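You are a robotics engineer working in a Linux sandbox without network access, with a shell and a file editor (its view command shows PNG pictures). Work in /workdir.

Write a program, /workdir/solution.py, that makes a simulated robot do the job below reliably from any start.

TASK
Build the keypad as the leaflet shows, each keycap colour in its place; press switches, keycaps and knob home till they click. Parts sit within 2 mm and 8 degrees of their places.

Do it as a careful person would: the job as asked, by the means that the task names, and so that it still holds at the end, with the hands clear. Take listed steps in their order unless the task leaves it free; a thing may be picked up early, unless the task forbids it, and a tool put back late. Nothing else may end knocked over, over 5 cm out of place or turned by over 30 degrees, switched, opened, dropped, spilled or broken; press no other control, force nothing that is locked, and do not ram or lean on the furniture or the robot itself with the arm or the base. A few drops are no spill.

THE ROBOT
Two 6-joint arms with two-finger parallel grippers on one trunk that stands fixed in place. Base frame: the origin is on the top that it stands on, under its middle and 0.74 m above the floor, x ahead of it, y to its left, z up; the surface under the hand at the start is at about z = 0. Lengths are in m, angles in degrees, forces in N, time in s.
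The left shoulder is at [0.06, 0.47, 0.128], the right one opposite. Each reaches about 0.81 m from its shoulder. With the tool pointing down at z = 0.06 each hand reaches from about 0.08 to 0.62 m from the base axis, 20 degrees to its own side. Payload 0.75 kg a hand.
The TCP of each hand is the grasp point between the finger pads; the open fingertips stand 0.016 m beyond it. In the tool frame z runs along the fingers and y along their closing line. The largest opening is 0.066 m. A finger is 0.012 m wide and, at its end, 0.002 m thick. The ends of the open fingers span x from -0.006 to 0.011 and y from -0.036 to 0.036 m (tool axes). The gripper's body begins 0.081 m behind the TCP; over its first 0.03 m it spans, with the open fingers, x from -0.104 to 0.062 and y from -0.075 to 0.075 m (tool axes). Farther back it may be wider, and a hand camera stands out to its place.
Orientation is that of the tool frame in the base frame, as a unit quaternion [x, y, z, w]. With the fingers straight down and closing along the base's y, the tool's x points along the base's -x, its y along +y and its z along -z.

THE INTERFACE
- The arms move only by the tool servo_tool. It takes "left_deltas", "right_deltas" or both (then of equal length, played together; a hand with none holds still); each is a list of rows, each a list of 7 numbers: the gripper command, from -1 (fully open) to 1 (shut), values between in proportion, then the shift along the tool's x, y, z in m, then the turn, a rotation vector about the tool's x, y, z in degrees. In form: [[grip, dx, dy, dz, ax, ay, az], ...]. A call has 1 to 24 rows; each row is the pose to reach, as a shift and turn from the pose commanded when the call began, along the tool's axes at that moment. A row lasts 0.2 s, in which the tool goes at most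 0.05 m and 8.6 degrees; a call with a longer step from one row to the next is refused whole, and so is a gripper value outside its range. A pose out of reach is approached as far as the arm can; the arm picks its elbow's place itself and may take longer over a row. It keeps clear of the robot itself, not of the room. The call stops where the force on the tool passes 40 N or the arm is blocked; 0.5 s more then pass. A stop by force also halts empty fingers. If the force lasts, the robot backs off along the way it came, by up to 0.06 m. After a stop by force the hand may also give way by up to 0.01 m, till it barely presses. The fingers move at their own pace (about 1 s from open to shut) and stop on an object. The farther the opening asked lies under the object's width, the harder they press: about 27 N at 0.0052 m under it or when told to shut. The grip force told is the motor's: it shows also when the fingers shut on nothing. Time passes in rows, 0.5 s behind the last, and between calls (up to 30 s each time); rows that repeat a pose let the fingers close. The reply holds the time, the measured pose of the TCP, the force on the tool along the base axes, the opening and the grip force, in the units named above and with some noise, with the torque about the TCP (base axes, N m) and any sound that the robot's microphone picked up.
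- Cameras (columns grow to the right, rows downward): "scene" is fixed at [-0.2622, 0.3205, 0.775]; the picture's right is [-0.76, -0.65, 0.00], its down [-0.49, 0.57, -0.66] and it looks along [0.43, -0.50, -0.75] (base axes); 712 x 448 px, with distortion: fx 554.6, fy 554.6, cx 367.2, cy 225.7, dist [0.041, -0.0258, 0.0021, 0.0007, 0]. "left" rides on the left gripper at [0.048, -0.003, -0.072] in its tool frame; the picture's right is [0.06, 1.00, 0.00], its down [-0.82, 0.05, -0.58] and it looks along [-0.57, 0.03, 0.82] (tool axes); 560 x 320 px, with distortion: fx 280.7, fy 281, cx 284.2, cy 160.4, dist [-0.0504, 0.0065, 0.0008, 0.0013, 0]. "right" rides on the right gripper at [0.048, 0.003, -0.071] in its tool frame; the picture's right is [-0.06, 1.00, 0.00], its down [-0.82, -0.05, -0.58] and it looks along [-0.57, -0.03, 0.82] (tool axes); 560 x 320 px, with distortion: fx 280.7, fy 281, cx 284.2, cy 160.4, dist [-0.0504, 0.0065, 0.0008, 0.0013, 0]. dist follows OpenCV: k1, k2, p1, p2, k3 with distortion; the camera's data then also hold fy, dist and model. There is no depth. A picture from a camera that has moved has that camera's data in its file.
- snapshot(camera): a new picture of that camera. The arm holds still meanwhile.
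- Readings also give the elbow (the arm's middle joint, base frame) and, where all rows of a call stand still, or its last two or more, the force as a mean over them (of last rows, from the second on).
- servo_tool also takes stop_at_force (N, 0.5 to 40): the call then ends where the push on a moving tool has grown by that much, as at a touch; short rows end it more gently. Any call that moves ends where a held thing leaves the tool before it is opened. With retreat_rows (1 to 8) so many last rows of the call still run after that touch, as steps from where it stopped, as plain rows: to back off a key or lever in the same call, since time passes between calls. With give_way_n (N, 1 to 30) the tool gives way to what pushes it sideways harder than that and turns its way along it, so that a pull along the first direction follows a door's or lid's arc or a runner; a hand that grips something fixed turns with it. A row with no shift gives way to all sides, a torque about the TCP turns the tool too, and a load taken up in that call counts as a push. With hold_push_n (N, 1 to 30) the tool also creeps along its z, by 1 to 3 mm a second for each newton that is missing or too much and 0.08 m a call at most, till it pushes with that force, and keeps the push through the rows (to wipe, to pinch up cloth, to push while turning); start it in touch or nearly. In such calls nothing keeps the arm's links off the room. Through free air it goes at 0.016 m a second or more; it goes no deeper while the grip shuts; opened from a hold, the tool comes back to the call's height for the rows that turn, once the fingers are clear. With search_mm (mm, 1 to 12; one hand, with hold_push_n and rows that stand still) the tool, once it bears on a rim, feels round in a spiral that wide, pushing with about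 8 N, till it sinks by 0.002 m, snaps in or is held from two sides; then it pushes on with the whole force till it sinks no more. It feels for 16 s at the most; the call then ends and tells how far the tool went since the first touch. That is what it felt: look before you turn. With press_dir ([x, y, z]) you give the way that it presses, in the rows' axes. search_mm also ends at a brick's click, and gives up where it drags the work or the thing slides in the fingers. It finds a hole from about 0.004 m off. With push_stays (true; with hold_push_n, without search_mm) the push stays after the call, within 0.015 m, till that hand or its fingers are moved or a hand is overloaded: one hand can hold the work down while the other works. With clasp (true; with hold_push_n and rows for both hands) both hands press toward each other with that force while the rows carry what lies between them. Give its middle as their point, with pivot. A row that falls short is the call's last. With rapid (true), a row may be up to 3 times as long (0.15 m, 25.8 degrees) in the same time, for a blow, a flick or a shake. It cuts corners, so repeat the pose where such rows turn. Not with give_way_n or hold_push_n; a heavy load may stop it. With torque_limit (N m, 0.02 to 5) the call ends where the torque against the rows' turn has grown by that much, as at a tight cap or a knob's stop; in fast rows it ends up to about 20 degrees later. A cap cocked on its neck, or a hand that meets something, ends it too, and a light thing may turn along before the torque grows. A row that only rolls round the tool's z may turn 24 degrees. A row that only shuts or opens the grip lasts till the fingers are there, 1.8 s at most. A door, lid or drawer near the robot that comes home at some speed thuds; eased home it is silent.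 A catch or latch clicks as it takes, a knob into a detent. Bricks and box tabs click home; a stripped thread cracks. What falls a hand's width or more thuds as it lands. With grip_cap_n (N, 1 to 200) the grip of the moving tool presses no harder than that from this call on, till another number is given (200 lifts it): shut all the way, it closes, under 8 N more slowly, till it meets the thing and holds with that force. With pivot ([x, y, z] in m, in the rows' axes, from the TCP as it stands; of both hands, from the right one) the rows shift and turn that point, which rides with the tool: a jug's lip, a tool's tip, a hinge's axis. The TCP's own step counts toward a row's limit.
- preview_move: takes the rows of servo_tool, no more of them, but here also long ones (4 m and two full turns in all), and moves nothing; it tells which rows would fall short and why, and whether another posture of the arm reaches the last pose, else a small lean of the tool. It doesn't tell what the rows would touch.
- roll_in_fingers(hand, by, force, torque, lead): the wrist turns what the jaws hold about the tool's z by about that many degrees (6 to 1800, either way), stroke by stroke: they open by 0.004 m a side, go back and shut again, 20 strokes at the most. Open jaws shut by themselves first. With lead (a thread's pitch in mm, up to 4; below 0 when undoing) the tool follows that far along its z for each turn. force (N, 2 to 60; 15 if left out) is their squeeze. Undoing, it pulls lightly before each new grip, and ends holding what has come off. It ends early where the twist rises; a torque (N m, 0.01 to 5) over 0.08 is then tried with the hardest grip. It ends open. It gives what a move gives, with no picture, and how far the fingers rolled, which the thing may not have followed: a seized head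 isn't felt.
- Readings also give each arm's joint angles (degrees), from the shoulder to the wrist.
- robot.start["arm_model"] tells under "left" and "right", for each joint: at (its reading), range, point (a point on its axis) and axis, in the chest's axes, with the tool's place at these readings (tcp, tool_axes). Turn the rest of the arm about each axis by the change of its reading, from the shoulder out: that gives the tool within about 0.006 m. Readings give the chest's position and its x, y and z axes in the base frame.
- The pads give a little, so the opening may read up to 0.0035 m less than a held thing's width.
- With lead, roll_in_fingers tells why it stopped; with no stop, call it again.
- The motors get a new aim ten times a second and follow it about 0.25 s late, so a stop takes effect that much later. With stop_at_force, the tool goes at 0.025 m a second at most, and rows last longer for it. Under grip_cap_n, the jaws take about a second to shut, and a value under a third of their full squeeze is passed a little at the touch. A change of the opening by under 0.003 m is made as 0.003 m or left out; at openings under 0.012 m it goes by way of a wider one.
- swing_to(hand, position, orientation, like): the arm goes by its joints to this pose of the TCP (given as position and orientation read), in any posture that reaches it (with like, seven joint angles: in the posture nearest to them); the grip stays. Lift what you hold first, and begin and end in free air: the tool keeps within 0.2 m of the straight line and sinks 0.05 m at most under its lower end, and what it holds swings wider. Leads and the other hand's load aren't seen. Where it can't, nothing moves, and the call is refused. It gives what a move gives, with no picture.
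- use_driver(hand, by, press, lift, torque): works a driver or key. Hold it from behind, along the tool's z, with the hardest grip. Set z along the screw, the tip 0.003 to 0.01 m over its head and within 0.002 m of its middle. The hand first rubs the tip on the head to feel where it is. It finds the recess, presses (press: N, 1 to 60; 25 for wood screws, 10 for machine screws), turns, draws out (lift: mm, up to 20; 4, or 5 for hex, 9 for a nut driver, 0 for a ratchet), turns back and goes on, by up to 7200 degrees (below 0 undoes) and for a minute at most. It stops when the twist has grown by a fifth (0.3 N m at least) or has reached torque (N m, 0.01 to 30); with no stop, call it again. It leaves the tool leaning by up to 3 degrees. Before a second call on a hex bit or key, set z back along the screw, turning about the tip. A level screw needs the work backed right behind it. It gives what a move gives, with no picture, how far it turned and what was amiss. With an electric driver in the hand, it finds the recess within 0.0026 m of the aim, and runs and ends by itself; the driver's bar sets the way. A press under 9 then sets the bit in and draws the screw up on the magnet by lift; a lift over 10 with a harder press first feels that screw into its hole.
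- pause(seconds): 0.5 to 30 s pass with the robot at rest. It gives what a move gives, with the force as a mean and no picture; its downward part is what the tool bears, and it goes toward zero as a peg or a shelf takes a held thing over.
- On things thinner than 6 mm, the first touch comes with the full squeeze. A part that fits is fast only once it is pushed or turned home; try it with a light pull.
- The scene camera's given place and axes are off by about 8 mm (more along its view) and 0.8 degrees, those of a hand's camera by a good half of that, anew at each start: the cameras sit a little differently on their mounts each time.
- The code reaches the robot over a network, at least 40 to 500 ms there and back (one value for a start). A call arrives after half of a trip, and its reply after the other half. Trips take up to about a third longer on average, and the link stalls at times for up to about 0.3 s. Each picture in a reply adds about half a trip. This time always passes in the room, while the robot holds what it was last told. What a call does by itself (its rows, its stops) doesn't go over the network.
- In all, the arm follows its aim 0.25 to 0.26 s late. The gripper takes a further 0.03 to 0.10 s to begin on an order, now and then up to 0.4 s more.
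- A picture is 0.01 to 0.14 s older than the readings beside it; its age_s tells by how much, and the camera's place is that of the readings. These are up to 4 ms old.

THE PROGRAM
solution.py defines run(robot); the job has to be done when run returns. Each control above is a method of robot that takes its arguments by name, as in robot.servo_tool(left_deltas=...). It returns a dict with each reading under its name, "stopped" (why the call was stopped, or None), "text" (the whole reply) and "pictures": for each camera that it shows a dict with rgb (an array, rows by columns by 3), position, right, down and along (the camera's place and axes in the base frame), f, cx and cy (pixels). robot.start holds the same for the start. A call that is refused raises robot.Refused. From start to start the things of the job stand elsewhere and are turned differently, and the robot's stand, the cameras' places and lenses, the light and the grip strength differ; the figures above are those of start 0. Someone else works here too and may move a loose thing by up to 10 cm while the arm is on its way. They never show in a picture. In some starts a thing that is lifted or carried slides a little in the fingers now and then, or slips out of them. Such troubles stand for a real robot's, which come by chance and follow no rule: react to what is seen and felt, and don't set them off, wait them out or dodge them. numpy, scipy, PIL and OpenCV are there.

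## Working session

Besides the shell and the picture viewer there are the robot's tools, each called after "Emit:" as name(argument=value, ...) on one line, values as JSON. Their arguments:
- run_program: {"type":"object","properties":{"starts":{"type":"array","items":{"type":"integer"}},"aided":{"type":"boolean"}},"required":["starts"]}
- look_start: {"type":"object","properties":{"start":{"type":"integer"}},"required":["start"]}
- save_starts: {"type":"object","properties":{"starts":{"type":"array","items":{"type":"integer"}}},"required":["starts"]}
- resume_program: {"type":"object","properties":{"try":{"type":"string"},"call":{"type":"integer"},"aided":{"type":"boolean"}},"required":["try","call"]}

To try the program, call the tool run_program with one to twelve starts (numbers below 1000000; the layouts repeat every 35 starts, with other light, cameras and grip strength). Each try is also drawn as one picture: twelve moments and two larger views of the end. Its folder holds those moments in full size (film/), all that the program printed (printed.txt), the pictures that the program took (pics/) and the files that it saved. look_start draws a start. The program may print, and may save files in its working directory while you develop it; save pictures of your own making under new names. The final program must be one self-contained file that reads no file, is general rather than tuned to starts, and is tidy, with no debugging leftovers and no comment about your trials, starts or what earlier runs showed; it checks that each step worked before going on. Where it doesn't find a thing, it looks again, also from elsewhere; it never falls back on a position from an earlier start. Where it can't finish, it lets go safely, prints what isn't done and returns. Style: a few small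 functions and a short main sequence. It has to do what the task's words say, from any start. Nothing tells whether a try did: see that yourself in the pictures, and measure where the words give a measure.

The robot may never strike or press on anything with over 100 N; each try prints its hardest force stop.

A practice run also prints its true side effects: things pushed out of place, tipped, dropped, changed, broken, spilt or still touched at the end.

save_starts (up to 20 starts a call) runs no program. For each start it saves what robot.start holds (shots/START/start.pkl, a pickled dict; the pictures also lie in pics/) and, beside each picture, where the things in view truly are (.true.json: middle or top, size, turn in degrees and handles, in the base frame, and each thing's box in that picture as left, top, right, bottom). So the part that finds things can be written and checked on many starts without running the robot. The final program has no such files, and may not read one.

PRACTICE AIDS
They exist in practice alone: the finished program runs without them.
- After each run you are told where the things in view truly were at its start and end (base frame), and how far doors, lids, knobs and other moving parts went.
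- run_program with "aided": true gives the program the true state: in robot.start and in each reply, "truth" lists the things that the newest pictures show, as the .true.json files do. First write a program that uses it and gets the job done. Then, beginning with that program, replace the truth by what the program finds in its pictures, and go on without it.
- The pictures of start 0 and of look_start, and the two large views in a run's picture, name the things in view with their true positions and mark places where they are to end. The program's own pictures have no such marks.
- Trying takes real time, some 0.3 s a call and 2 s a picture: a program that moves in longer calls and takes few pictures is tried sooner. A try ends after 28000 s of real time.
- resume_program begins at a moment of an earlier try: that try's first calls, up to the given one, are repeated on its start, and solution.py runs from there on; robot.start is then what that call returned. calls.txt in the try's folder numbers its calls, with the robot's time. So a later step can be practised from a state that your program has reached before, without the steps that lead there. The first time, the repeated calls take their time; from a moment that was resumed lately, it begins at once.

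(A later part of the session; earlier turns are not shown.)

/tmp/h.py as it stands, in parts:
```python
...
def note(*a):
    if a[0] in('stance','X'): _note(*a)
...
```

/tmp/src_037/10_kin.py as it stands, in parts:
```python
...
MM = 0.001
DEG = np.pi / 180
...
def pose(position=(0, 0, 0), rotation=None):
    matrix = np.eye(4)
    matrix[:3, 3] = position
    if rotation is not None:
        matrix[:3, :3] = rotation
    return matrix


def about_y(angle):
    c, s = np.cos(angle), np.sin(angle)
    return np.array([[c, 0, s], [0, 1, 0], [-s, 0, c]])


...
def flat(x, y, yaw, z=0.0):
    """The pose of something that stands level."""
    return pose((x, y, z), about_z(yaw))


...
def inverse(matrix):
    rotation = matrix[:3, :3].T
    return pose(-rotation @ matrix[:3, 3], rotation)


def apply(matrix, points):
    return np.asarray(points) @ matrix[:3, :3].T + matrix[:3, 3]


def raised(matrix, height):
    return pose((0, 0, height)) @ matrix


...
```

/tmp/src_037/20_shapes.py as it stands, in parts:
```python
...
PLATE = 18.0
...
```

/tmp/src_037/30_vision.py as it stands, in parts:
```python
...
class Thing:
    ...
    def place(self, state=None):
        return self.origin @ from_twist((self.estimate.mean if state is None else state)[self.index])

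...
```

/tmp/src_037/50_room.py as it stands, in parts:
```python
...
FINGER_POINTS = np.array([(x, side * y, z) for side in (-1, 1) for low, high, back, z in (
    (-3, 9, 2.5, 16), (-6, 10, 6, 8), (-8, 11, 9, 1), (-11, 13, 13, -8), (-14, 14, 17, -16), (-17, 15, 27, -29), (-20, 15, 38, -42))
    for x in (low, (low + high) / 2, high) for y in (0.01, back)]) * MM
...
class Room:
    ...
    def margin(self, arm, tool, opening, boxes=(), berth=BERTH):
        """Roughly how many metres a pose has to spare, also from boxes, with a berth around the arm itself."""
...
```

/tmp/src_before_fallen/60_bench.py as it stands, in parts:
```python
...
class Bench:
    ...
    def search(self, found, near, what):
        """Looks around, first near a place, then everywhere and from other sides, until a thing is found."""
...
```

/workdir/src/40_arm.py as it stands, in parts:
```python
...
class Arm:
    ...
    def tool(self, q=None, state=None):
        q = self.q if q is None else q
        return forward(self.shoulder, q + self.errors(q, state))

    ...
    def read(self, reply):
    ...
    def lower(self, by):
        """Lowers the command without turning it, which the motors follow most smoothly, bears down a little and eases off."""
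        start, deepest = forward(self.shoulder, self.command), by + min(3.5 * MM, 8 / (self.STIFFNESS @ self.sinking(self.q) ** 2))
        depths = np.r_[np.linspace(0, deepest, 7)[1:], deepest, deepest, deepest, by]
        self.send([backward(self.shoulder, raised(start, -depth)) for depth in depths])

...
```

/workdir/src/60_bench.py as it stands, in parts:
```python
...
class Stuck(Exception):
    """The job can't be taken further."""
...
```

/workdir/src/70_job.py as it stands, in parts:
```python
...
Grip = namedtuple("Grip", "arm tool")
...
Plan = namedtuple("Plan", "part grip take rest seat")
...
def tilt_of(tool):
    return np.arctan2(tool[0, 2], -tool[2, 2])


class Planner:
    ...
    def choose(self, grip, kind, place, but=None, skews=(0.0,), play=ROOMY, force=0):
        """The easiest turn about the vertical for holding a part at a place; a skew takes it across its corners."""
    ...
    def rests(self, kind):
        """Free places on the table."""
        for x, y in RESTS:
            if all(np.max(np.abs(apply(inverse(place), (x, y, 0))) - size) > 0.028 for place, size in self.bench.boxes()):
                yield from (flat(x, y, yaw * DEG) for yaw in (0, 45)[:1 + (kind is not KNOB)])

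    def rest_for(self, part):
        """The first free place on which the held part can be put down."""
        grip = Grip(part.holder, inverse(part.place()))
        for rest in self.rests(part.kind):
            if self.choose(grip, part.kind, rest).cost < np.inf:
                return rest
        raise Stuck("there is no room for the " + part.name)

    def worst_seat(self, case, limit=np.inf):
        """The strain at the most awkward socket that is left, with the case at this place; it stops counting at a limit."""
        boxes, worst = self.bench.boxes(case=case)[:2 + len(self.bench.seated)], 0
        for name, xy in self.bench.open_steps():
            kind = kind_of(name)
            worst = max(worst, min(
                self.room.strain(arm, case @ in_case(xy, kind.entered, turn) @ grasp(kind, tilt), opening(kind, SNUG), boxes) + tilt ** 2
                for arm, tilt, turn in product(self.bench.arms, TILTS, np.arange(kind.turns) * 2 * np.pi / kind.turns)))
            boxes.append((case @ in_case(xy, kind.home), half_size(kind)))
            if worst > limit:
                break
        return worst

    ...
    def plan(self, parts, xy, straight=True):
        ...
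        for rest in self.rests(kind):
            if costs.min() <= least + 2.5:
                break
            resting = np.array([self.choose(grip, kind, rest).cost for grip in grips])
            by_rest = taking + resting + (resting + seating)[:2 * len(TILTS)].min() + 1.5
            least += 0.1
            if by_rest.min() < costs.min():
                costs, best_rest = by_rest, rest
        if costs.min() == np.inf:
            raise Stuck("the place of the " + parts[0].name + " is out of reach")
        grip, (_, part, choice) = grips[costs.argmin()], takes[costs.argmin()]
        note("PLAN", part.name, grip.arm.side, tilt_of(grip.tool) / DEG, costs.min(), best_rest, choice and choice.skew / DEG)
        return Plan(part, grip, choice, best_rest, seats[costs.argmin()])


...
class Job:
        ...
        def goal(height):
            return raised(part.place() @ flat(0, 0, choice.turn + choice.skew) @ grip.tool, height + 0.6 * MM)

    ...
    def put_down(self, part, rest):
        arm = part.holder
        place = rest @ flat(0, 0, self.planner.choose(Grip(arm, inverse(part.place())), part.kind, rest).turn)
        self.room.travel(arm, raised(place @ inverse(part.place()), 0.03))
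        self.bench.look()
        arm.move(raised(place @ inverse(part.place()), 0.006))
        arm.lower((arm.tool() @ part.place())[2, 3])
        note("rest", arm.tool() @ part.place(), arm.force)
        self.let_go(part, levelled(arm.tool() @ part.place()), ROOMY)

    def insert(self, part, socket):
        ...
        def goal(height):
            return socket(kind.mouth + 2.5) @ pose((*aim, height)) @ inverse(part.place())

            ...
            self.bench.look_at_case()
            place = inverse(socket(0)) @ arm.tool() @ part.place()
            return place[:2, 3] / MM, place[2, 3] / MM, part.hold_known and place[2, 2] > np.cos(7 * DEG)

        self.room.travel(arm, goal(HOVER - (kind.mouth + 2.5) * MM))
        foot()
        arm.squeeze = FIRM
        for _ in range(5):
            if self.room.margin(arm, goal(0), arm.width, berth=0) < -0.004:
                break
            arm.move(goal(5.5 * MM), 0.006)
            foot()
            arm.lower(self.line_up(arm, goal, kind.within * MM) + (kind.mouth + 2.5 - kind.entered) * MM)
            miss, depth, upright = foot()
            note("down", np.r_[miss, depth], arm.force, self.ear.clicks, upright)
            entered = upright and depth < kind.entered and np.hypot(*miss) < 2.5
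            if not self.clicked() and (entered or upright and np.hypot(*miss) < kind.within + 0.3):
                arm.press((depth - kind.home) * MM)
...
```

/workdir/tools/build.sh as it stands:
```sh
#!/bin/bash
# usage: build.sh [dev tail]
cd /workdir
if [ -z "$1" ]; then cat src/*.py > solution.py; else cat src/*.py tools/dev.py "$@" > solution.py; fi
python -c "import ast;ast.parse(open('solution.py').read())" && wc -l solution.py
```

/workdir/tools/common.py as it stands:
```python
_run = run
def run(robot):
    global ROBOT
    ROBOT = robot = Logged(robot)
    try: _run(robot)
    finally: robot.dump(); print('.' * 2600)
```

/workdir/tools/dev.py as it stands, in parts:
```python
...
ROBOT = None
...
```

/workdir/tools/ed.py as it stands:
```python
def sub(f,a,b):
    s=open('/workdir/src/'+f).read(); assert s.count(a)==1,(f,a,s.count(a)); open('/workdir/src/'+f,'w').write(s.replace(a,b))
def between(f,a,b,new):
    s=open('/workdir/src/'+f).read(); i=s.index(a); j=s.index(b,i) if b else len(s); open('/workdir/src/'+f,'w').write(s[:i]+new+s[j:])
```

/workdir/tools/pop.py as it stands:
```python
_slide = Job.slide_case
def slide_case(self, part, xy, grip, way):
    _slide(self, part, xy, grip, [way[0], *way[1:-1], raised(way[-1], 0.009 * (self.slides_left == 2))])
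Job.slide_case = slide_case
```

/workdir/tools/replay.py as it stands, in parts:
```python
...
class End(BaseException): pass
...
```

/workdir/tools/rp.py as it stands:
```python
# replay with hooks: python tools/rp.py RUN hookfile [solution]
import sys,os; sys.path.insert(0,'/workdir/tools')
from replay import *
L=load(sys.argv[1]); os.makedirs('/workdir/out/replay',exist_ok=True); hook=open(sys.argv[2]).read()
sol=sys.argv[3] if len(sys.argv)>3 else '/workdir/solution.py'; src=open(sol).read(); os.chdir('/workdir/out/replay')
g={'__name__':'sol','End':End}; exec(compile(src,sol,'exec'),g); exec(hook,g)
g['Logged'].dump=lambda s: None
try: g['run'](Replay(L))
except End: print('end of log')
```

View /workdir/out/m.png

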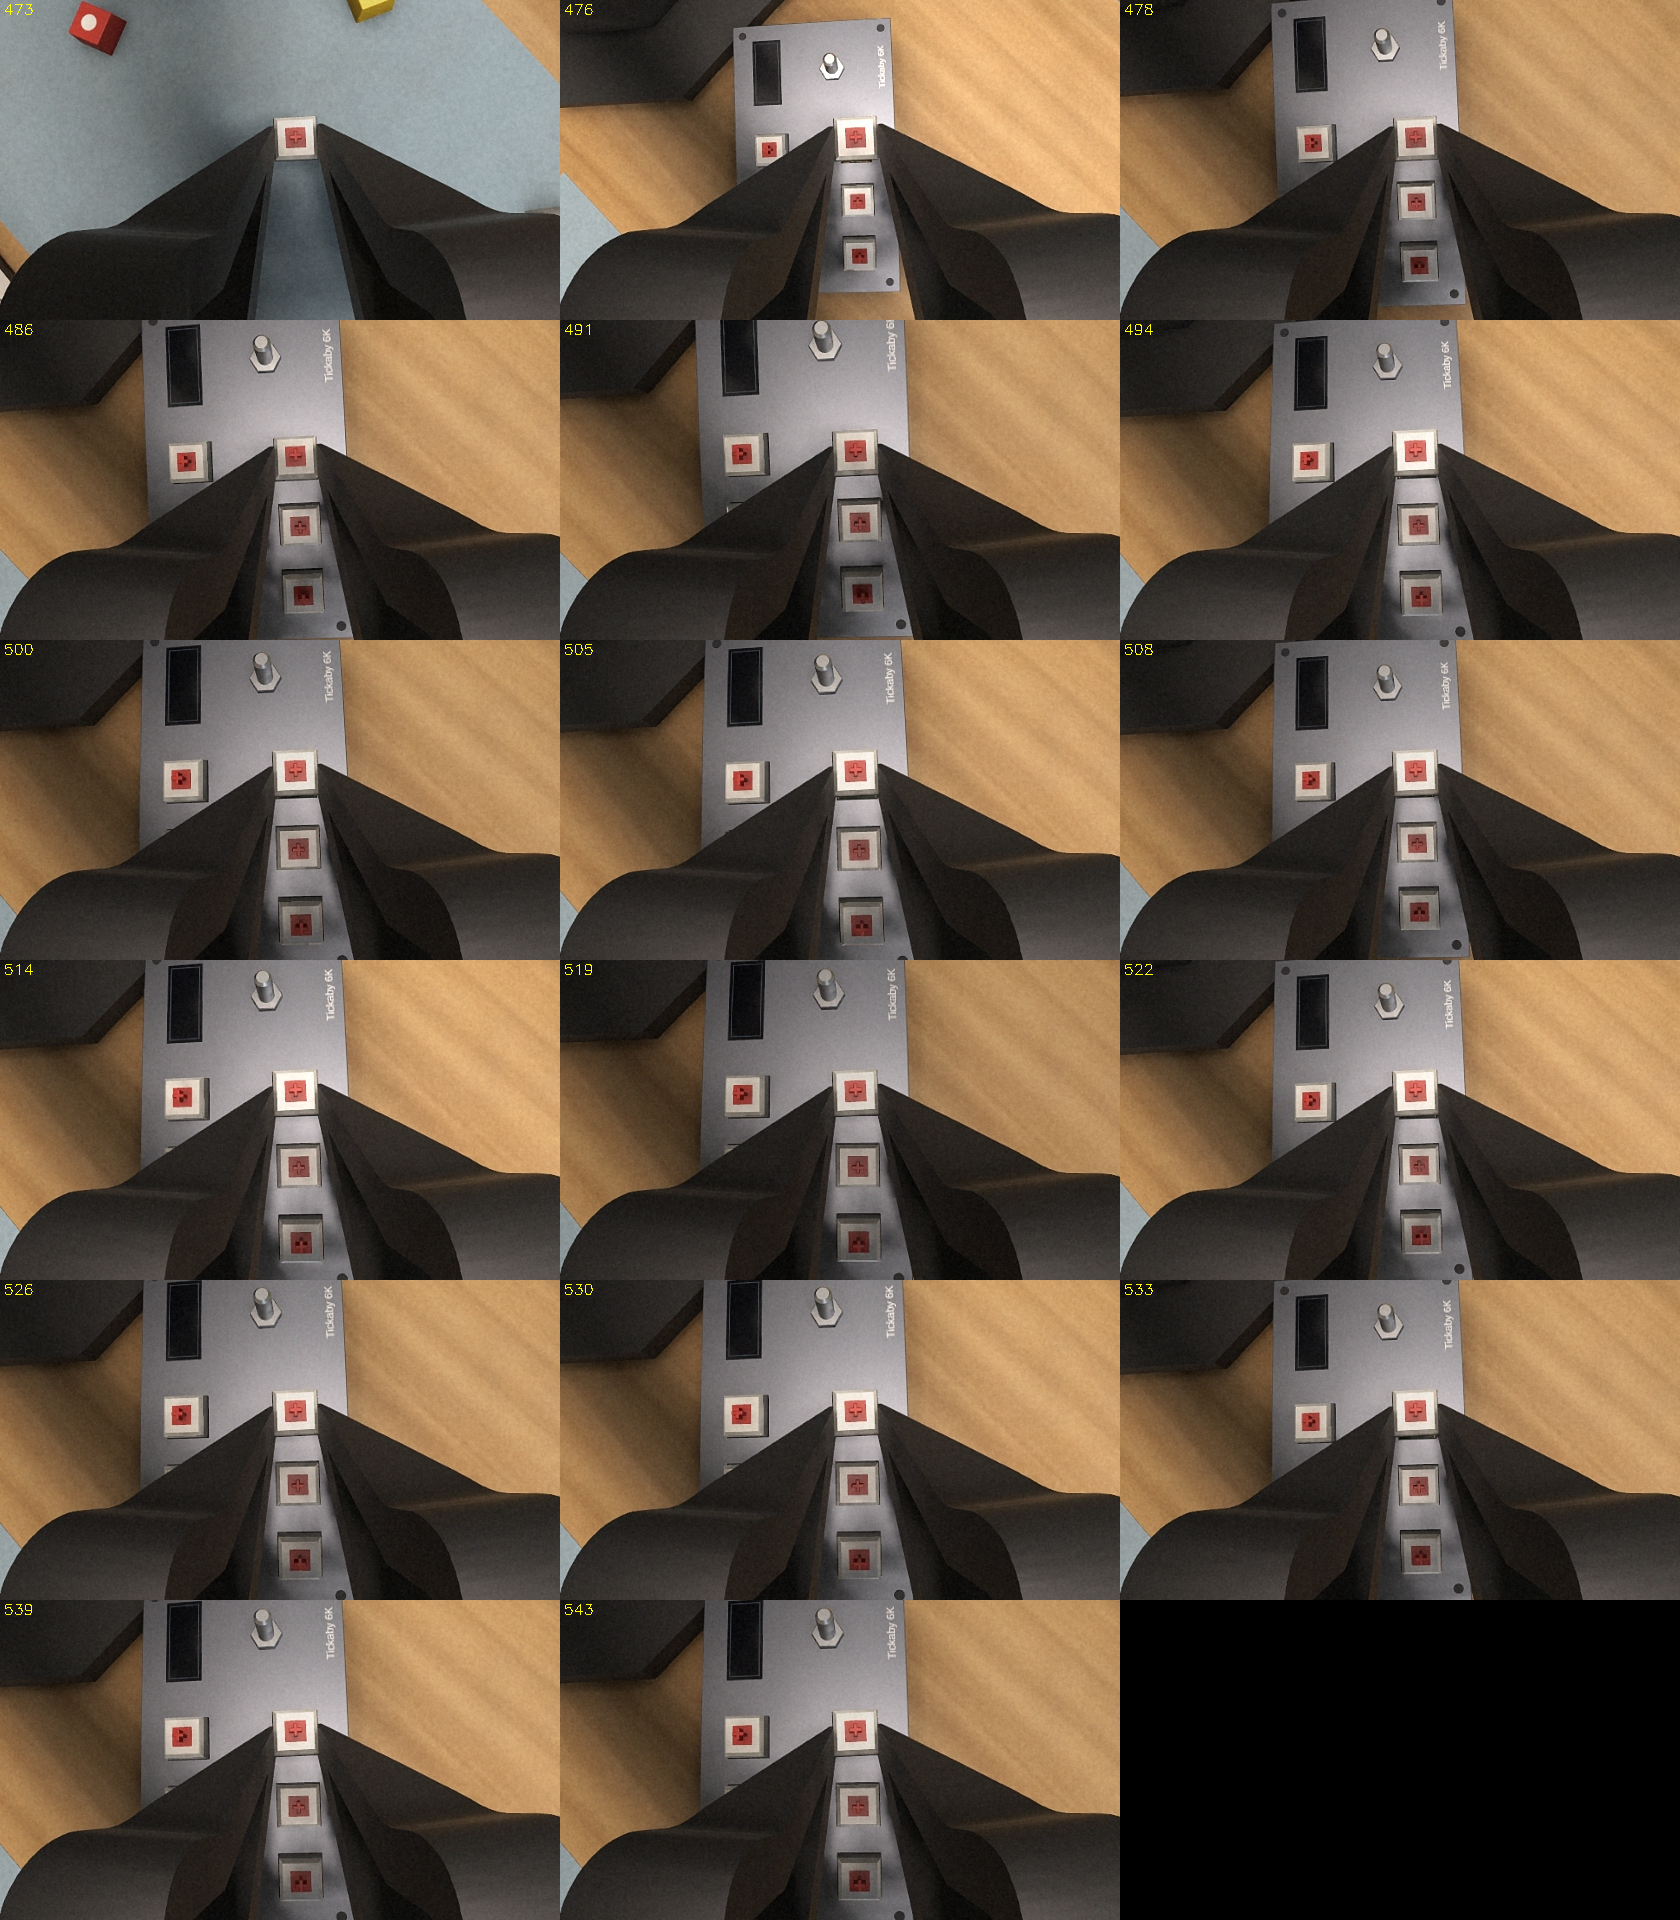

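```bash
cd /workdir; cat > /tmp/e.py <<'E'
exec(open('tools/ed.py').read())
f='70_job.py'
between(f,'    def rest_for(','    def worst_seat','''    def rest_for(self, part):
        """The first free place on which the held part can be put down: flat if the hand's slant allows, else on an edge."""
        grip = Grip(part.holder, inverse(part.place()))
        for lean, rest in product(np.array([0, 12, 24, 36]) * DEG, self.rests(part.kind)):
            rest = raised(rest, part.size[0] * np.sin(lean)) @ pose(rotation=about_y(lean))
            if self.choose(grip, part.kind, rest).cost < np.inf:
                return rest
        raise Stuck("there is no room for the " + part.name)

''')
sub(f,'''        if costs.min() == np.inf:
            raise Stuck(''','''        if costs.min() == np.inf and held:
            return Plan(held, grips[-1], None, self.rest_for(held), None)
        if costs.min() == np.inf:
            raise Stuck(''')
sub(f,"arm.lower((arm.tool() @ part.place())[2, 3])","arm.lower((arm.tool() @ part.place() - rest)[2, 3])")
sub(f,'''            if self.room.margin(arm, goal(0), arm.width, berth=0) < -0.004:
''','''            tips_touch_first = apply(inverse(part.place()), FINGER_POINTS)[:, 2].min() < (PLATE - kind.entered) * MM
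            if tips_touch_first or self.room.margin(arm, goal(0), arm.width, berth=0) < -0.004:
                note("ABORT", tips_touch_first)
''')
E
python /tmp/e.py; cat tools/replay.py | head -40; python - <<'E'
import re,glob,numpy as np
# how low do the tips get in successful presses?  (hold slides noted as SLID)
for f in sorted(glob.glob('/workdir/runs/03[4-9]_start*/printed.txt')):
    for l in open(f):
        if ' SLID ' in l and 'None' not in l:
            m=re.search(r'SLID \S+ \[(.*?)\] rpy \[(.*?)\]',l); v=np.array(m[1].split(),float)
            if v[2]>3: print(f[14:-12],l.strip()[:100])
E
```

```text
# python tools/replay.py RUN  : feeds a logged run to solution.py
import sys,os; sys.path.insert(0,'/workdir/tools')
from lg import *
class End(BaseException): pass
class Replay:
    class Refused(Exception): pass
    def __init__(s,L,strict=False): s.L=L; s.start=L[0][2]; s.i=0
    def __getattr__(s,name):
        def call(**k):
            j=s.i+1
            if j>=len(s.L): raise End()
            if s.L[j][0]!=name:
                if name=='servo_tool' and s.i and s.L[s.i][0]=='servo_tool': return dict(s.L[s.i][2],text='')
                while j<len(s.L) and s.L[j][0]!=name: j+=1
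                if j>=len(s.L): raise End()
                if j>s.i+2: print('** replay out of step at',s.i,name)
            s.i=j; r=s.L[j][2]
            if isinstance(r,tuple): raise s.Refused(r[1])
            return dict(r,pictures={n:dict(p,rgb=rgb(p)) for n,p in r.get('pictures',{}).items()})
        return call
if __name__=='__main__':
    L=load(sys.argv[1]); os.makedirs('/workdir/out/replay',exist_ok=True); os.chdir('/workdir/out/replay')
    g={'__name__':'sol'}; exec(compile(open('/workdir/solution.py').read(),'/workdir/solution.py','exec'),g)
    try: g['run'](Replay(L))
    except End: print('end of log')
034_start29 782 1210.3 SLID 1.00 [-4.25  0.1   6.91] rpy [0.01 0.33 0.06]
034_start30 713  963.0 SLID 0.65 [1.34 0.04 3.58] rpy [  0.   -22.39  -0.01]
034_start31 325  501.2 SLID 0.86 [1.81 0.53 6.74] rpy [ -0.26 -15.74   0.93]
034_start31 720 1073.9 SLID 0.86 [0.92 0.09 3.53] rpy [0.39 0.2  0.1 ]
035_start31 428  640.2 SLID 0.99 [ 0.12 -0.43  6.5 ] rpy [  0.09 -11.23   0.44]
036_start31 1306 1957.5 SLID 0.66 [ 0.24 -0.04  3.94] rpy [-0.02  0.49  0.05]
037_start37 545  742.4 SLID 0.70 [ 2.26 -0.1   5.33] rpy [-0.02  5.13 -0.  ]
037_start40 279  358.3 SLID 0.92 [-2.24 -0.05  3.79] rpy [-0.09 14.74  0.44]
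037_start44 494  642.6 SLID 0.89 [ 0.95 -0.01  3.43] rpy [-0.03 -0.13 -0.04]
037_start46 526  776.2 SLID 0.69 [ 1.61 -0.14  6.27] rpy [0.31 4.81 0.13]
037_start49 735 1010.4 SLID 0.86 [ 1.19 -0.06  5.59] rpy [ 0.01  0.55 -0.01]
037_start60 611  957.0 SLID 0.88 [-1.61 -0.    5.54] rpy [-0.11  1.82 -0.09]
038_start29 514  784.0 SLID 0.78 [-1.36  0.81  4.08] rpy [-0.01  6.46  5.58]
038_start29 619  943.5 SLID 0.79 [-0.46  0.2   4.39] rpy [-0.32  1.3   0.55]
038_start29 889 1361.8 SLID 0.84 [0.68 0.06 4.98] rpy [ 0.03 11.08  0.16]
038_start29 1081 1648.5 SLID 1.00 [-5.35  0.12  6.54] rpy [-0.01  0.1   0.09]
038_start49 594  808.3 SLID 0.86 [0.15 0.1  7.42] rpy [0.03 0.12 0.03]
039_start29 491  752.8 SLID 0.98 [-0.33  0.08  5.67] rpy [ 0.09 -6.2  -0.54]
```

```bash
cd /workdir; tools/build.sh tools/pop.py tools/common.py; cat > /tmp/h.py <<'E'
_pd=Job.put_down
def put_down(self,part,rest):
    note('PUTDOWN',rest,tilt_of(inverse(part.place()))/DEG)
    if ROBOT.n>480:
        place = rest @ flat(0, 0, self.planner.choose(Grip(part.holder, inverse(part.place())), part.kind, rest).turn)
        note('tool',place@inverse(part.place()),tilt_of(place@inverse(part.place()))/DEG); raise End()
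    _pd(self,part,rest)
Job.put_down=put_down
E
time python tools/rp.py 039_start29 /tmp/h.py | grep -v '^\.\.\.' | tail -12 | cut -c1-200
```

```text
2031 solution.py
 486  746.2 down [ 0.64 -0.31 17.47] [ 3.2  3.1 16. ] 0 True
 487  748.6   push 8 [-2.8  0.3 20.7] True
 488  750.0   push 13 [-4.6  0.9 21.3] True
 489  751.6   push 18 [-6.5  5.1 32.5] True
 491  752.8 SLID 0.98 [-0.33  0.08  5.67] rpy [ 0.09 -6.2  -0.54]
 491  752.8 hold 0.98 [-0.33  0.08  5.67] rpy [ 0.09 -6.2  -0.54] 14.70
 491  752.8 case 0.86 205 [ 0.11 -0.15  0.11]
 491  752.8 pressed 0 [ 2.42 -0.47 18.57] False
 492  754.7 ABORT True
 493  756.3 PUTDOWN [ 270.   -100.      1.62] rpy [ 0. 12.  0.] -41.51
 493  756.3 tool [ 259.45 -100.12   16.64] rpy [-179.82  -29.51    0.42] 29.51
end of log
real	0m46.156s
user	0m45.618s
sys	0m0.918s
```

```bash
cd /workdir; tools/build.sh tools/common.py
```

```text
2027 solution.py
```

Emit:
run_program(starts=[70,71,74,76,78,80,82,83,85,86,87,88])

```text
start 70: the program ran to its end; ended at 954 s after 655 calls; force stops 1, the hardest at 40 N; side effects: none; picture: runs/040_start70/film.png
truly, at the start (base frame, m): keypad case middle [0.204, 0.176, 0.016], turned -168.0 degrees; key switch middle [0.192, -0.215, 0.008], turned -46.0 degrees; red keycap middle [0.264, -0.404, 0.005], turned 129.0 degrees; key switch middle [0.106, -0.096, 0.008], turned -104.0 degrees; yellow keycap middle [0.029, -0.323, 0.005], turned -45.0 degrees; key switch middle [0.236, 0.025, 0.008], turned 14.0 degrees; green keycap middle [0.107, -0.322, 0.005], turned -168.0 degrees; key switch middle [0.263, -0.258, 0.008], turned 113.0 degrees; blue keycap middle [0.187, -0.147, 0.005], turned -125.0 degrees; key switch middle [0.193, -0.094,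 0.008], turned -43.0 degrees; white keycap middle [0.336, -0.213, 0.005], turned 56.0 degrees; key switch middle [0.252, -0.072, 0.008], turned -30.0 degrees; purple keycap middle [0.232, -0.114, 0.005], turned 154.0 degrees; volume knob middle [0.221, -0.353, 0.008], turned 14.0 degrees; keypad leaflet middle [0.504, -0.098, 0.133], turned -87.0 degrees; brass thumb nut middle [0.345, 0.27, 0.007], turned -90.0 degrees
truly, at the end (base frame, m): keypad case middle [0.204, 0.172, 0.016], turned -169.0 degrees; key switch middle [0.221, 0.195, 0.021], turned -168.0 degrees; red keycap middle [0.253, 0.161, 0.03], turned 12.0 degrees; yellow keycap middle [0.229, 0.156, 0.03], turned 101.0 degrees; green keycap middle [0.204, 0.151, 0.03], turned -170.0 degrees; key switch middle [0.246, 0.2, 0.021], turned 11.0 degrees; blue keycap middle [0.246, 0.2, 0.03], turned 101.0 degrees; key switch middle [0.204, 0.151, 0.021], turned -169.0 degrees; white keycap middle [0.221, 0.195, 0.03], turned 11.0 degrees; purple keycap middle [0.196, 0.191, 0.03], turned 100.0 degrees; volume knob middle [0.161, 0.174, 0.029], turned -102.0 degrees; gold cover plate middle [0.323, 0.51, 0.014], turned -88.0 degrees; black sleeve middle [0.288, 0.335, 0.01], turned 90.0 degrees; brass thumb nut middle [0.345, 0.33, 0.007], turned -90.0 degrees; clock leaflet middle [0.517, 0.51, 0.133], turned -90.0 degrees; round buzzer middle [0.233, 0.335, 0.006], turned -90.0 degrees
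................................................................................................................................................................................................................................................................................................................................................................................................................................................................................................................................................................................................................................................................................................................................................................................................................................................................................................................................................................................................................................................................................................................................................................................................................................................................................................................................................................................................................................................................................................................................................................................................................................................................................................................................................................................................................................................................................................................................................................................................................................................................................................................................................................................................................................................................................................................................................................................................................................................................................................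...................................................................................................

start 71: the program ran to its end; ended at 793 s after 542 calls; force stops 0; side effects: none; picture: runs/040_start71/film.png
truly, at the start (base frame, m): keypad case middle [0.198, -0.243, 0.016], turned -177.0 degrees; key switch middle [0.181, 0.031, 0.008], turned 92.0 degrees; red keycap middle [0.18, -0.152, 0.005], turned -151.0 degrees; key switch middle [0.262, -0.094, 0.008], turned -135.0 degrees; yellow keycap middle [0.068, -0.226, 0.005], turned -83.0 degrees; key switch middle [0.11, -0.003, 0.008], turned 136.0 degrees; green keycap middle [0.255, -0.158, 0.005], turned 140.0 degrees; key switch middle [0.225, -0.025, 0.008], turned -35.0 degrees; blue keycap middle [0.255, -0.352, 0.005], turned -78.0 degrees; key switch middle [0.062, -0.074, 0.008], turned 40.0 degrees; white keycap middle [0.119, -0.143, 0.005], turned -29.0 degrees; key switch middle [0.073, -0.175, 0.008], turned 139.0 degrees; purple keycap middle [0.155, -0.344, 0.005], turned -142.0 degrees; volume knob middle [0.277, -0.034, 0.008], turned -74.0 degrees; keypad leaflet middle [0.506, -0.089, 0.133], turned -95.0 degrees; blue timer module middle [0.233, 0.21, 0.006], turned -82.0 degrees
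truly, at the end (base frame, m): keypad case middle [0.197, -0.244, 0.016], turned -177.0 degrees; key switch middle [0.219, -0.263, 0.021], turned 93.0 degrees; red keycap middle [0.244, -0.261, 0.03], turned -87.0 degrees; key switch middle [0.244, -0.261, 0.021], turned -88.0 degrees; yellow keycap middle [0.219, -0.263, 0.03], turned -87.0 degrees; key switch middle [0.217, -0.223, 0.021], turned -87.0 degrees; green keycap middle [0.194, -0.264, 0.03], turned 93.0 degrees; key switch middle [0.194, -0.264, 0.021], turned -87.0 degrees; blue keycap middle [0.242, -0.221, 0.03], turned 3.0 degrees; key switch middle [0.192, -0.224, 0.021], turned -177.0 degrees; white keycap middle [0.217, -0.223, 0.03], turned 3.0 degrees; key switch middle [0.242, -0.221, 0.021], turned -87.0 degrees; purple keycap middle [0.192, -0.224, 0.03], turned -177.0 degrees; volume knob middle [0.155, -0.236, 0.029], turned -58.0 degrees; clock leaflet middle [0.517, 0.46, 0.133], turned -90.0 degrees; black sleeve middle [0.288, 0.285, 0.01], turned 90.0 degrees
..........................................................................................................................................................................................................................................................................................................................................................................................................................................................................................................................................................................................................................................................................................................................................................................................................................................................................................................................................................................................................................................................................................................................................................................................................................................................................................................................................................................................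.........................................................................................................................................................................................................................................................................................................................................................................................................................................................................................................................................................................................................................................................................................................................................................................................................................................................................................................................................................................................................................................................................................................................................................................................................

start 74: the program ran to its end; ended at 1048 s after 714 calls; force stops 0; side effects: none; picture: runs/040_start74/film.png
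truly, at the start (base frame, m): keypad case middle [0.245, -0.143, 0.016], turned -174.0 degrees; key switch middle [0.145, -0.132, 0.008], turned 104.0 degrees; red keycap middle [0.371, -0.085, 0.005], turned 107.0 degrees; key switch middle [0.442, -0.039, 0.008], turned -109.0 degrees; yellow keycap middle [0.386, -0.3, 0.005], turned 136.0 degrees; key switch middle [0.332, 0.159, 0.008], turned 39.0 degrees; green keycap middle [0.235, -0.267, 0.005], turned 65.0 degrees; key switch middle [0.318, 0.067, 0.008], turned 138.0 degrees; blue keycap middle [0.346, -0.157, 0.005], turned -160.0 degrees; key switch middle [0.178, -0.009, 0.008], turned 60.0 degrees; white keycap middle [0.367, -0.236, 0.005], turned -140.0 degrees; key switch middle [0.256, -0.042, 0.008], turned -96.0 degrees; purple keycap middle [0.445, -0.289, 0.005], turned 18.0 degrees; volume knob middle [0.379, -0.426, 0.008], turned 175.0 degrees; gold cover plate middle [0.423, 0.51, 0.014], turned -88.0 degrees; cover rest middle [0.423, 0.51, 0.006], turned -90.0 degrees
truly, at the end (base frame, m): keypad case middle [0.243, -0.151, 0.016], turned -168.0 degrees; key switch middle [0.26, -0.127, 0.021], turned 12.0 degrees; red keycap middle [0.292, -0.161, 0.03], turned 103.0 degrees; key switch middle [0.268, -0.166, 0.021], turned 102.0 degrees; yellow keycap middle [0.268, -0.166, 0.03], turned 102.0 degrees; key switch middle [0.235, -0.132, 0.021], turned -168.0 degrees; green keycap middle [0.243, -0.172, 0.03], turned 12.0 degrees; key switch middle [0.292, -0.161, 0.021], turned 12.0 degrees; blue keycap middle [0.284, -0.122, 0.03], turned -78.0 degrees; key switch middle [0.243, -0.172, 0.021], turned 12.0 degrees; white keycap middle [0.26, -0.127, 0.03], turned -168.0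 degrees; key switch middle [0.284, -0.122, 0.021], turned 12.0 degrees; purple keycap middle [0.235, -0.132, 0.03], turned -77.0 degrees; volume knob middle [0.2, -0.15, 0.029], turned -141.0 degrees; black sleeve middle [0.388, 0.335, 0.01], turned 90.0 degrees; brass thumb nut middle [0.445, 0.33, 0.007], turned -90.0 degrees
.....................................................................................................................................................................................................................................................................................................................................................................................................................................................................................................................................................................................................................................................................................................................................................................................................................................................................................................................................................................................................................................................................................................................................................................................................................................................................................................................................................................................................................................................................................................................................................................................................................................................................................................................................................................................................................................................................................................................................................................................................................................................................................................................................................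..............................................................................................................................................................................................................................................................................................................................................................................................................................................

start 76: the program ran to its end; ended at 1279 s after 894 calls; force stops 0; side effects: none; picture: runs/040_start76/film.png
truly, at the start (base frame, m): keypad case middle [0.374, 0.036, 0.016], turned 178.0 degrees; key switch middle [0.175, -0.205, 0.008], turned -177.0 degrees; red keycap middle [0.333, -0.422, 0.005], turned 144.0 degrees; key switch middle [0.216, -0.094, 0.008], turned -8.0 degrees; yellow keycap middle [0.33, -0.236, 0.005], turned -22.0 degrees; key switch middle [0.261, -0.127, 0.008], turned 159.0 degrees; green keycap middle [0.291, -0.337, 0.005], turned -22.0 degrees; key switch middle [0.323, -0.046, 0.008], turned -23.0 degrees; blue keycap middle [0.218, -0.487, 0.005], turned 40.0 degrees; key switch middle [0.345, -0.101, 0.008], turned -102.0 degrees; white keycap middle [0.351, -0.332, 0.005], turned 140.0 degrees; key switch middle [0.188, -0.059, 0.008], turned 42.0 degrees; purple keycap middle [0.094, -0.278, 0.005], turned -178.0 degrees; volume knob middle [0.292, -0.174, 0.008], turned -109.0 degrees; gold cover plate middle [0.423, 0.46, 0.014], turned -88.0 degrees; cover rest middle [0.423, 0.46, 0.006], turned -90.0 degrees
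truly, at the end (base frame, m): keypad case middle [0.373, 0.033, 0.016], turned 179.0 degrees; key switch middle [0.394, 0.053, 0.021], turned -1.0 degrees; red keycap middle [0.418, 0.012, 0.03], turned -1.0 degrees; yellow keycap middle [0.393, 0.013, 0.03], turned 88.0 degrees; key switch middle [0.393, 0.013, 0.021], turned -1.0 degrees; green keycap middle [0.368, 0.013, 0.03], turned 90.0 degrees; key switch middle [0.419, 0.052, 0.021], turned -1.0 degrees; blue keycap middle [0.419, 0.052, 0.03], turned 88.0 degrees; key switch middle [0.369, 0.053, 0.021], turned 89.0 degrees; white keycap middle [0.394, 0.053, 0.03], turned -93.0 degrees; key switch middle [0.368, 0.013, 0.021], turned -91.0 degrees; purple keycap middle [0.369, 0.053, 0.03], turned 178.0 degrees; volume knob middle [0.331, 0.044, 0.029], turned 60.0 degrees; gold cover plate middle [0.423, 0.46, 0.014], turned -88.0 degrees; cover rest middle [0.423, 0.46, 0.006], turned -90.0 degrees; black sleeve middle [0.388, 0.23, 0.01], turned 90.0 degrees
.............................................................................................................................................................................................................................................................................................................................................................................................................................................................................................................................................................................................................................................................................................................................................................................................................................................................................................................................................................................................................................................................................................................................................................................................................................................................................................................................................................................................................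......................................................................................................................................................................................................................................................................................................................................................................................................................................................................................................................................................................................................................................................................................................................................................................................................................................................................................................................................................................................................................................................................................................................................................................................

start 78: the program ran to its end; ended at 1236 s after 800 calls; force stops 0; side effects: none; picture: runs/040_start78/film.png
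truly, at the start (base frame, m): keypad case middle [0.27, -0.119, 0.016], turned 11.0 degrees; key switch middle [0.405, -0.135, 0.008], turned 125.0 degrees; red keycap middle [0.146, -0.15, 0.005], turned -146.0 degrees; key switch middle [0.41, -0.077, 0.008], turned 125.0 degrees; yellow keycap middle [0.311, -0.44, 0.005], turned 119.0 degrees; key switch middle [0.382, -0.014, 0.008], turned -92.0 degrees; green keycap middle [0.405, -0.374, 0.005], turned 47.0 degrees; key switch middle [0.368, -0.054, 0.008], turned -8.0 degrees; blue keycap middle [0.179, -0.529, 0.005], turned -14.0 degrees; key switch middle [0.351, -0.252, 0.008], turned 85.0 degrees; white keycap middle [0.309, -0.275, 0.005], turned -77.0 degrees; key switch middle [0.29, 0.033, 0.008], turned -118.0 degrees; purple keycap middle [0.111, -0.103, 0.005], turned 31.0 degrees; volume knob middle [0.21, -0.241, 0.008], turned -31.0 degrees; clock leaflet middle [0.567, 0.46, 0.133], turned -90.0 degrees; gold cover plate middle [0.373, 0.46, 0.014], turned -88.0 degrees
truly, at the end (base frame, m): keypad case middle [0.269, -0.121, 0.016], turned 11.0 degrees; key switch middle [0.252, -0.145, 0.021], turned -78.0 degrees; red keycap middle [0.22, -0.111, 0.03], turned -79.0 degrees; key switch middle [0.269, -0.101, 0.021], turned 12.0 degrees; yellow keycap middle [0.244, -0.106, 0.03], turned 102.0 degrees; key switch middle [0.228, -0.15, 0.021], turned -79.0 degrees; green keycap middle [0.269, -0.101, 0.03], turned 12.0 degrees; key switch middle [0.277, -0.14, 0.021], turned 11.0 degrees; blue keycap middle [0.228, -0.15, 0.03], turned 102.0 degrees; key switch middle [0.244, -0.106, 0.021], turned 102.0 degrees; white keycap middle [0.252, -0.145, 0.03], turned -79.0 degrees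; key switch middle [0.22, -0.111, 0.021], turned -78.0 degrees; purple keycap middle [0.277, -0.14, 0.03], turned 12.0 degrees; volume knob middle [0.312, -0.123, 0.029], turned -44.0 degrees; gold cover plate middle [0.373, 0.46, 0.014], turned -88.0 degrees; cover rest middle [0.373, 0.46, 0.006], turned -90.0 degrees
.............................................................................................................................................................................................................................................................................................................................................................................................................................................................................................................................................................................................................................................................................................................................................................................................................................................................................................................................................................................................................................................................................................................................................................................................................................................................................................................................................................................................................................................................................................................................................................................................................................................................................................................................................................................................................................................................................................................................................................................................................................................................................................................................................................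......................................................................................................................................................................................................................................................................................................................................................................................................................................

start 80: the program ran to its end; ended at 690 s after 482 calls; force stops 0; side effects: none; picture: runs/040_start80/film.png
truly, at the start (base frame, m): keypad case middle [0.276, -0.117, 0.016], turned 20.0 degrees; key switch middle [0.38, -0.088, 0.008], turned -156.0 degrees; red keycap middle [0.285, -0.373, 0.005], turned 144.0 degrees; key switch middle [0.317, 0.031, 0.008], turned -173.0 degrees; yellow keycap middle [0.273, -0.457, 0.005], turned -30.0 degrees; key switch middle [0.467, -0.051, 0.008], turned -112.0 degrees; green keycap middle [0.418, -0.138, 0.005], turned -105.0 degrees; key switch middle [0.251, -0.014, 0.008], turned 37.0 degrees; blue keycap middle [0.319, -0.218, 0.005], turned -91.0 degrees; key switch middle [0.144, 0.053, 0.008], turned -106.0 degrees; white keycap middle [0.145, -0.214, 0.005], turned -141.0 degrees; key switch middle [0.326, -0.026, 0.008], turned 39.0 degrees; purple keycap middle [0.469, -0.212, 0.005], turned 16.0 degrees; volume knob middle [0.387, 0.016, 0.008], turned 62.0 degrees; blue timer module middle [0.333, 0.26, 0.006], turned -82.0 degrees; red power module middle [0.273, 0.26, 0.008], turned -96.0 degrees
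truly, at the end (base frame, m): keypad case middle [0.276, -0.118, 0.016], turned 20.0 degrees; key switch middle [0.273, -0.098, 0.021], turned -160.0 degrees; red keycap middle [0.226, -0.115, 0.03], turned -160.0 degrees; key switch middle [0.286, -0.135, 0.021], turned 111.0 degrees; yellow keycap middle [0.249, -0.106, 0.03], turned 21.0 degrees; green keycap middle [0.273, -0.098, 0.03], turned -159.0 degrees; blue keycap middle [0.24, -0.152, 0.03], turned -69.0 degrees; white keycap middle [0.263, -0.144, 0.03], turned -160.0 degrees; key switch middle [0.249, -0.106, 0.021], turned 20.0 degrees; purple keycap middle [0.286, -0.135, 0.03], turned -70.0 degrees; volume knob middle [0.319, -0.113, 0.029], turned -101.0 degrees; clock base middle [0.303, 0.51, 0.024], turned -90.0 degrees; round buzzer middle [0.333, 0.335, 0.006], turned -90.0 degrees; gold cover plate middle [0.423, 0.51, 0.014], turned -88.0 degrees; black sleeve middle [0.388, 0.335, 0.01], turned 90.0 degrees; controller chip middle [0.273, 0.335, 0.004], turned -85.0 degrees
................................................................................................................................................................................................................................................................................................................................................................................................................................................................................................................................................................................................................................................................................................................................................................................................................................................................................................................................................................................................................................................................................................................................................................................................................................................................................................................................................................................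...................................................................................................................................................................................................................................................................................................................................................................................................................................................................................................................................................................................................................................................................................................................................................................................................................................................................................................................................................................................................................................................................................................................................................................................................................

start 82: the program ran to its end; ended at 817 s after 576 calls; force stops 0; side effects: none; picture: runs/040_start82/film.png
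truly, at the start (base frame, m): keypad case middle [0.404, -0.307, 0.016], turned 102.0 degrees; key switch middle [0.249, -0.22, 0.008], turned 45.0 degrees; red keycap middle [0.294, -0.482, 0.005], turned -144.0 degrees; key switch middle [0.303, -0.189, 0.008], turned 77.0 degrees; yellow keycap middle [0.379, -0.086, 0.005], turned 126.0 degrees; key switch middle [0.301, 0.086, 0.008], turned 127.0 degrees; green keycap middle [0.251, -0.486, 0.005], turned 119.0 degrees; key switch middle [0.439, 0.089, 0.008], turned 50.0 degrees; blue keycap middle [0.278, -0.35, 0.005], turned -14.0 degrees; key switch middle [0.294, 0.132, 0.008], turned -172.0 degrees; white keycap middle [0.16, -0.108, 0.005], turned -40.0 degrees; key switch middle [0.287, -0.097, 0.008], turned 86.0 degrees; purple keycap middle [0.355, -0.189, 0.005], turned -174.0 degrees; volume knob middle [0.178, -0.277, 0.008], turned -80.0 degrees; red power module middle [0.273, 0.21, 0.008], turned -96.0 degrees; blue timer module middle [0.333, 0.21, 0.006], turned -82.0 degrees
truly, at the end (base frame, m): keypad case middle [0.401, -0.308, 0.016], turned 99.0 degrees; key switch middle [0.38, -0.308, 0.021], turned 98.0 degrees; red keycap middle [0.388, -0.357, 0.03], turned -171.0 degrees; key switch middle [0.384, -0.332, 0.021], turned 100.0 degrees; yellow keycap middle [0.384, -0.332, 0.03], turned -171.0 degrees; key switch middle [0.428, -0.351, 0.021], turned -80.0 degrees; green keycap middle [0.38, -0.308, 0.03], turned -171.0 degrees; key switch middle [0.42, -0.301, 0.021], turned -171.0 degrees; blue keycap middle [0.428, -0.351, 0.03], turned 8.0 degrees; key switch middle [0.424, -0.326, 0.021], turned 9.0 degrees; white keycap middle [0.424, -0.326, 0.03], turned -170.0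 degrees; key switch middle [0.388, -0.357, 0.021], turned 9.0 degrees; purple keycap middle [0.42, -0.301, 0.03], turned -80.0 degrees; volume knob middle [0.404, -0.265, 0.029], turned -99.0 degrees; clock base middle [0.303, 0.46, 0.024], turned -90.0 degrees; gold cover plate middle [0.423, 0.46, 0.014], turned -88.0 degrees
.....................................................................................................................................................................................................................................................................................................................................................................................................................................................................................................................................................................................................................................................................................................................................................................................................................................................................................................................................................................................................................................................................................................................................................................................................................................................................................................................................................................................................................................................................................................................................................................................................................................................................................................................................................................................................................................................................................................................................................................................................................................................................................................................................................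..............................................................................................................................................................................................................................................................................................................................................................................................................................................

start 83: the program ran to its end; ended at 736 s after 578 calls; force stops 1, the hardest at 46 N; side effects: none; picture: runs/040_start83/film.png
truly, at the start (base frame, m): keypad case middle [0.215, -0.334, 0.016], turned -36.0 degrees; key switch middle [0.105, -0.045, 0.008], turned -143.0 degrees; red keycap middle [0.412, -0.25, 0.005], turned 19.0 degrees; key switch middle [0.374, -0.209, 0.008], turned 0.0 degrees; yellow keycap middle [0.24, -0.14, 0.005], turned -131.0 degrees; key switch middle [0.265, -0.03, 0.008], turned -113.0 degrees; green keycap middle [0.319, -0.425, 0.005], turned -142.0 degrees; key switch middle [0.331, 0.163, 0.008], turned 81.0 degrees; blue keycap middle [0.208, -0.047, 0.005], turned 135.0 degrees; key switch middle [0.241, 0.073, 0.008], turned 177.0 degrees; white keycap middle [0.321, -0.145, 0.005], turned 76.0 degrees; key switch middle [0.3, 0.026, 0.008], turned -75.0 degrees; purple keycap middle [0.364, -0.103, 0.005], turned 108.0 degrees; volume knob middle [0.312, -0.075, 0.008], turned -34.0 degrees; keypad leaflet middle [0.554, -0.205, 0.133], turned -93.0 degrees; blue timer module middle [0.283, 0.26, 0.006], turned -82.0 degrees
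truly, at the end (base frame, m): keypad case middle [0.213, -0.334, 0.016], turned -35.0 degrees; key switch middle [0.184, -0.338, 0.021], turned -35.0 degrees; red keycap middle [0.187, -0.291, 0.03], turned -35.0 degrees; key switch middle [0.207, -0.306, 0.021], turned -35.0 degrees; yellow keycap middle [0.207, -0.306, 0.03], turned 143.0 degrees; key switch middle [0.187, -0.291, 0.021], turned -125.0 degrees; green keycap middle [0.228, -0.32, 0.03], turned 144.0 degrees; key switch middle [0.205, -0.353, 0.021], turned -125.0 degrees; blue keycap middle [0.164, -0.324, 0.03], turned 145.0 degrees; key switch middle [0.228, -0.32, 0.021], turned -36.0 degrees; white keycap middle [0.184, -0.338, 0.03], turned 55.0 degrees; key switch middle [0.164, -0.324, 0.021], turned -125.0 degrees; purple keycap middle [0.205, -0.353, 0.03], turned 55.0 degrees; volume knob middle [0.242, -0.366, 0.029], turned -57.0 degrees; brass thumb nut middle [0.395, 0.33, 0.007], turned -90.0 degrees; black sleeve middle [0.338, 0.28, 0.01], turned 90.0 degrees
.......................................................................................................................................................................................................................................................................................................................................................................................................................................................................................................................................................................................................................................................................................................................................................................................................................................................................................................................................................................................................................................................................................................................................................................................................................................................................................................................................................................................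............................................................................................................................................................................................................................................................................................................................................................................................................................................................................................................................................................................................................................................................................................................................................................................................................................................................................................................................................................................................................................................................................................................................................................................................................

start 85: the program ran to its end; ended at 611 s after 461 calls; force stops 0; side effects: none; picture: runs/040_start85/film.png
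truly, at the start (base frame, m): keypad case middle [0.388, -0.211, 0.016], turned 96.0 degrees; key switch middle [0.31, -0.203, 0.008], turned 74.0 degrees; red keycap middle [0.383, -0.399, 0.005], turned -7.0 degrees; key switch middle [0.258, -0.161, 0.008], turned -51.0 degrees; yellow keycap middle [0.17, -0.178, 0.005], turned -91.0 degrees; key switch middle [0.251, -0.214, 0.008], turned 75.0 degrees; green keycap middle [0.422, -0.337, 0.005], turned 14.0 degrees; key switch middle [0.466, -0.208, 0.008], turned -56.0 degrees; blue keycap middle [0.283, -0.406, 0.005], turned 121.0 degrees; key switch middle [0.117, 0.058, 0.008], turned 26.0 degrees; white keycap middle [0.368, -0.061, 0.005], turned -128.0 degrees; key switch middle [0.365, 0.023, 0.008], turned -170.0 degrees; purple keycap middle [0.295, -0.248, 0.005], turned 30.0 degrees; volume knob middle [0.472, -0.01, 0.008], turned -137.0 degrees; red power module middle [0.273, 0.21, 0.008], turned -96.0 degrees; blue timer module middle [0.333, 0.21, 0.006], turned -82.0 degrees
truly, at the end (base frame, m): keypad case middle [0.388, -0.211, 0.016], turned 96.0 degrees; key switch middle [0.373, -0.259, 0.021], turned 6.0 degrees; red keycap middle [0.373, -0.259, 0.03], turned 6.0 degrees; key switch middle [0.368, -0.209, 0.021], turned 6.0 degrees; yellow keycap middle [0.371, -0.234, 0.03], turned -84.0 degrees; key switch middle [0.371, -0.234, 0.021], turned 96.0 degrees; green keycap middle [0.368, -0.209, 0.03], turned 97.0 degrees; key switch middle [0.413, -0.255, 0.021], turned -173.0 degrees; blue keycap middle [0.413, -0.255, 0.03], turned 96.0 degrees; key switch middle [0.408, -0.205, 0.021], turned -174.0 degrees; white keycap middle [0.41, -0.23, 0.03], turned -84.0 degrees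; key switch middle [0.41, -0.23, 0.021], turned -84.0 degrees; purple keycap middle [0.408, -0.205, 0.03], turned 97.0 degrees; volume knob middle [0.394, -0.168, 0.029], turned 36.0 degrees; clock base middle [0.303, 0.46, 0.024], turned -90.0 degrees; gold cover plate middle [0.423, 0.46, 0.014], turned -88.0 degrees
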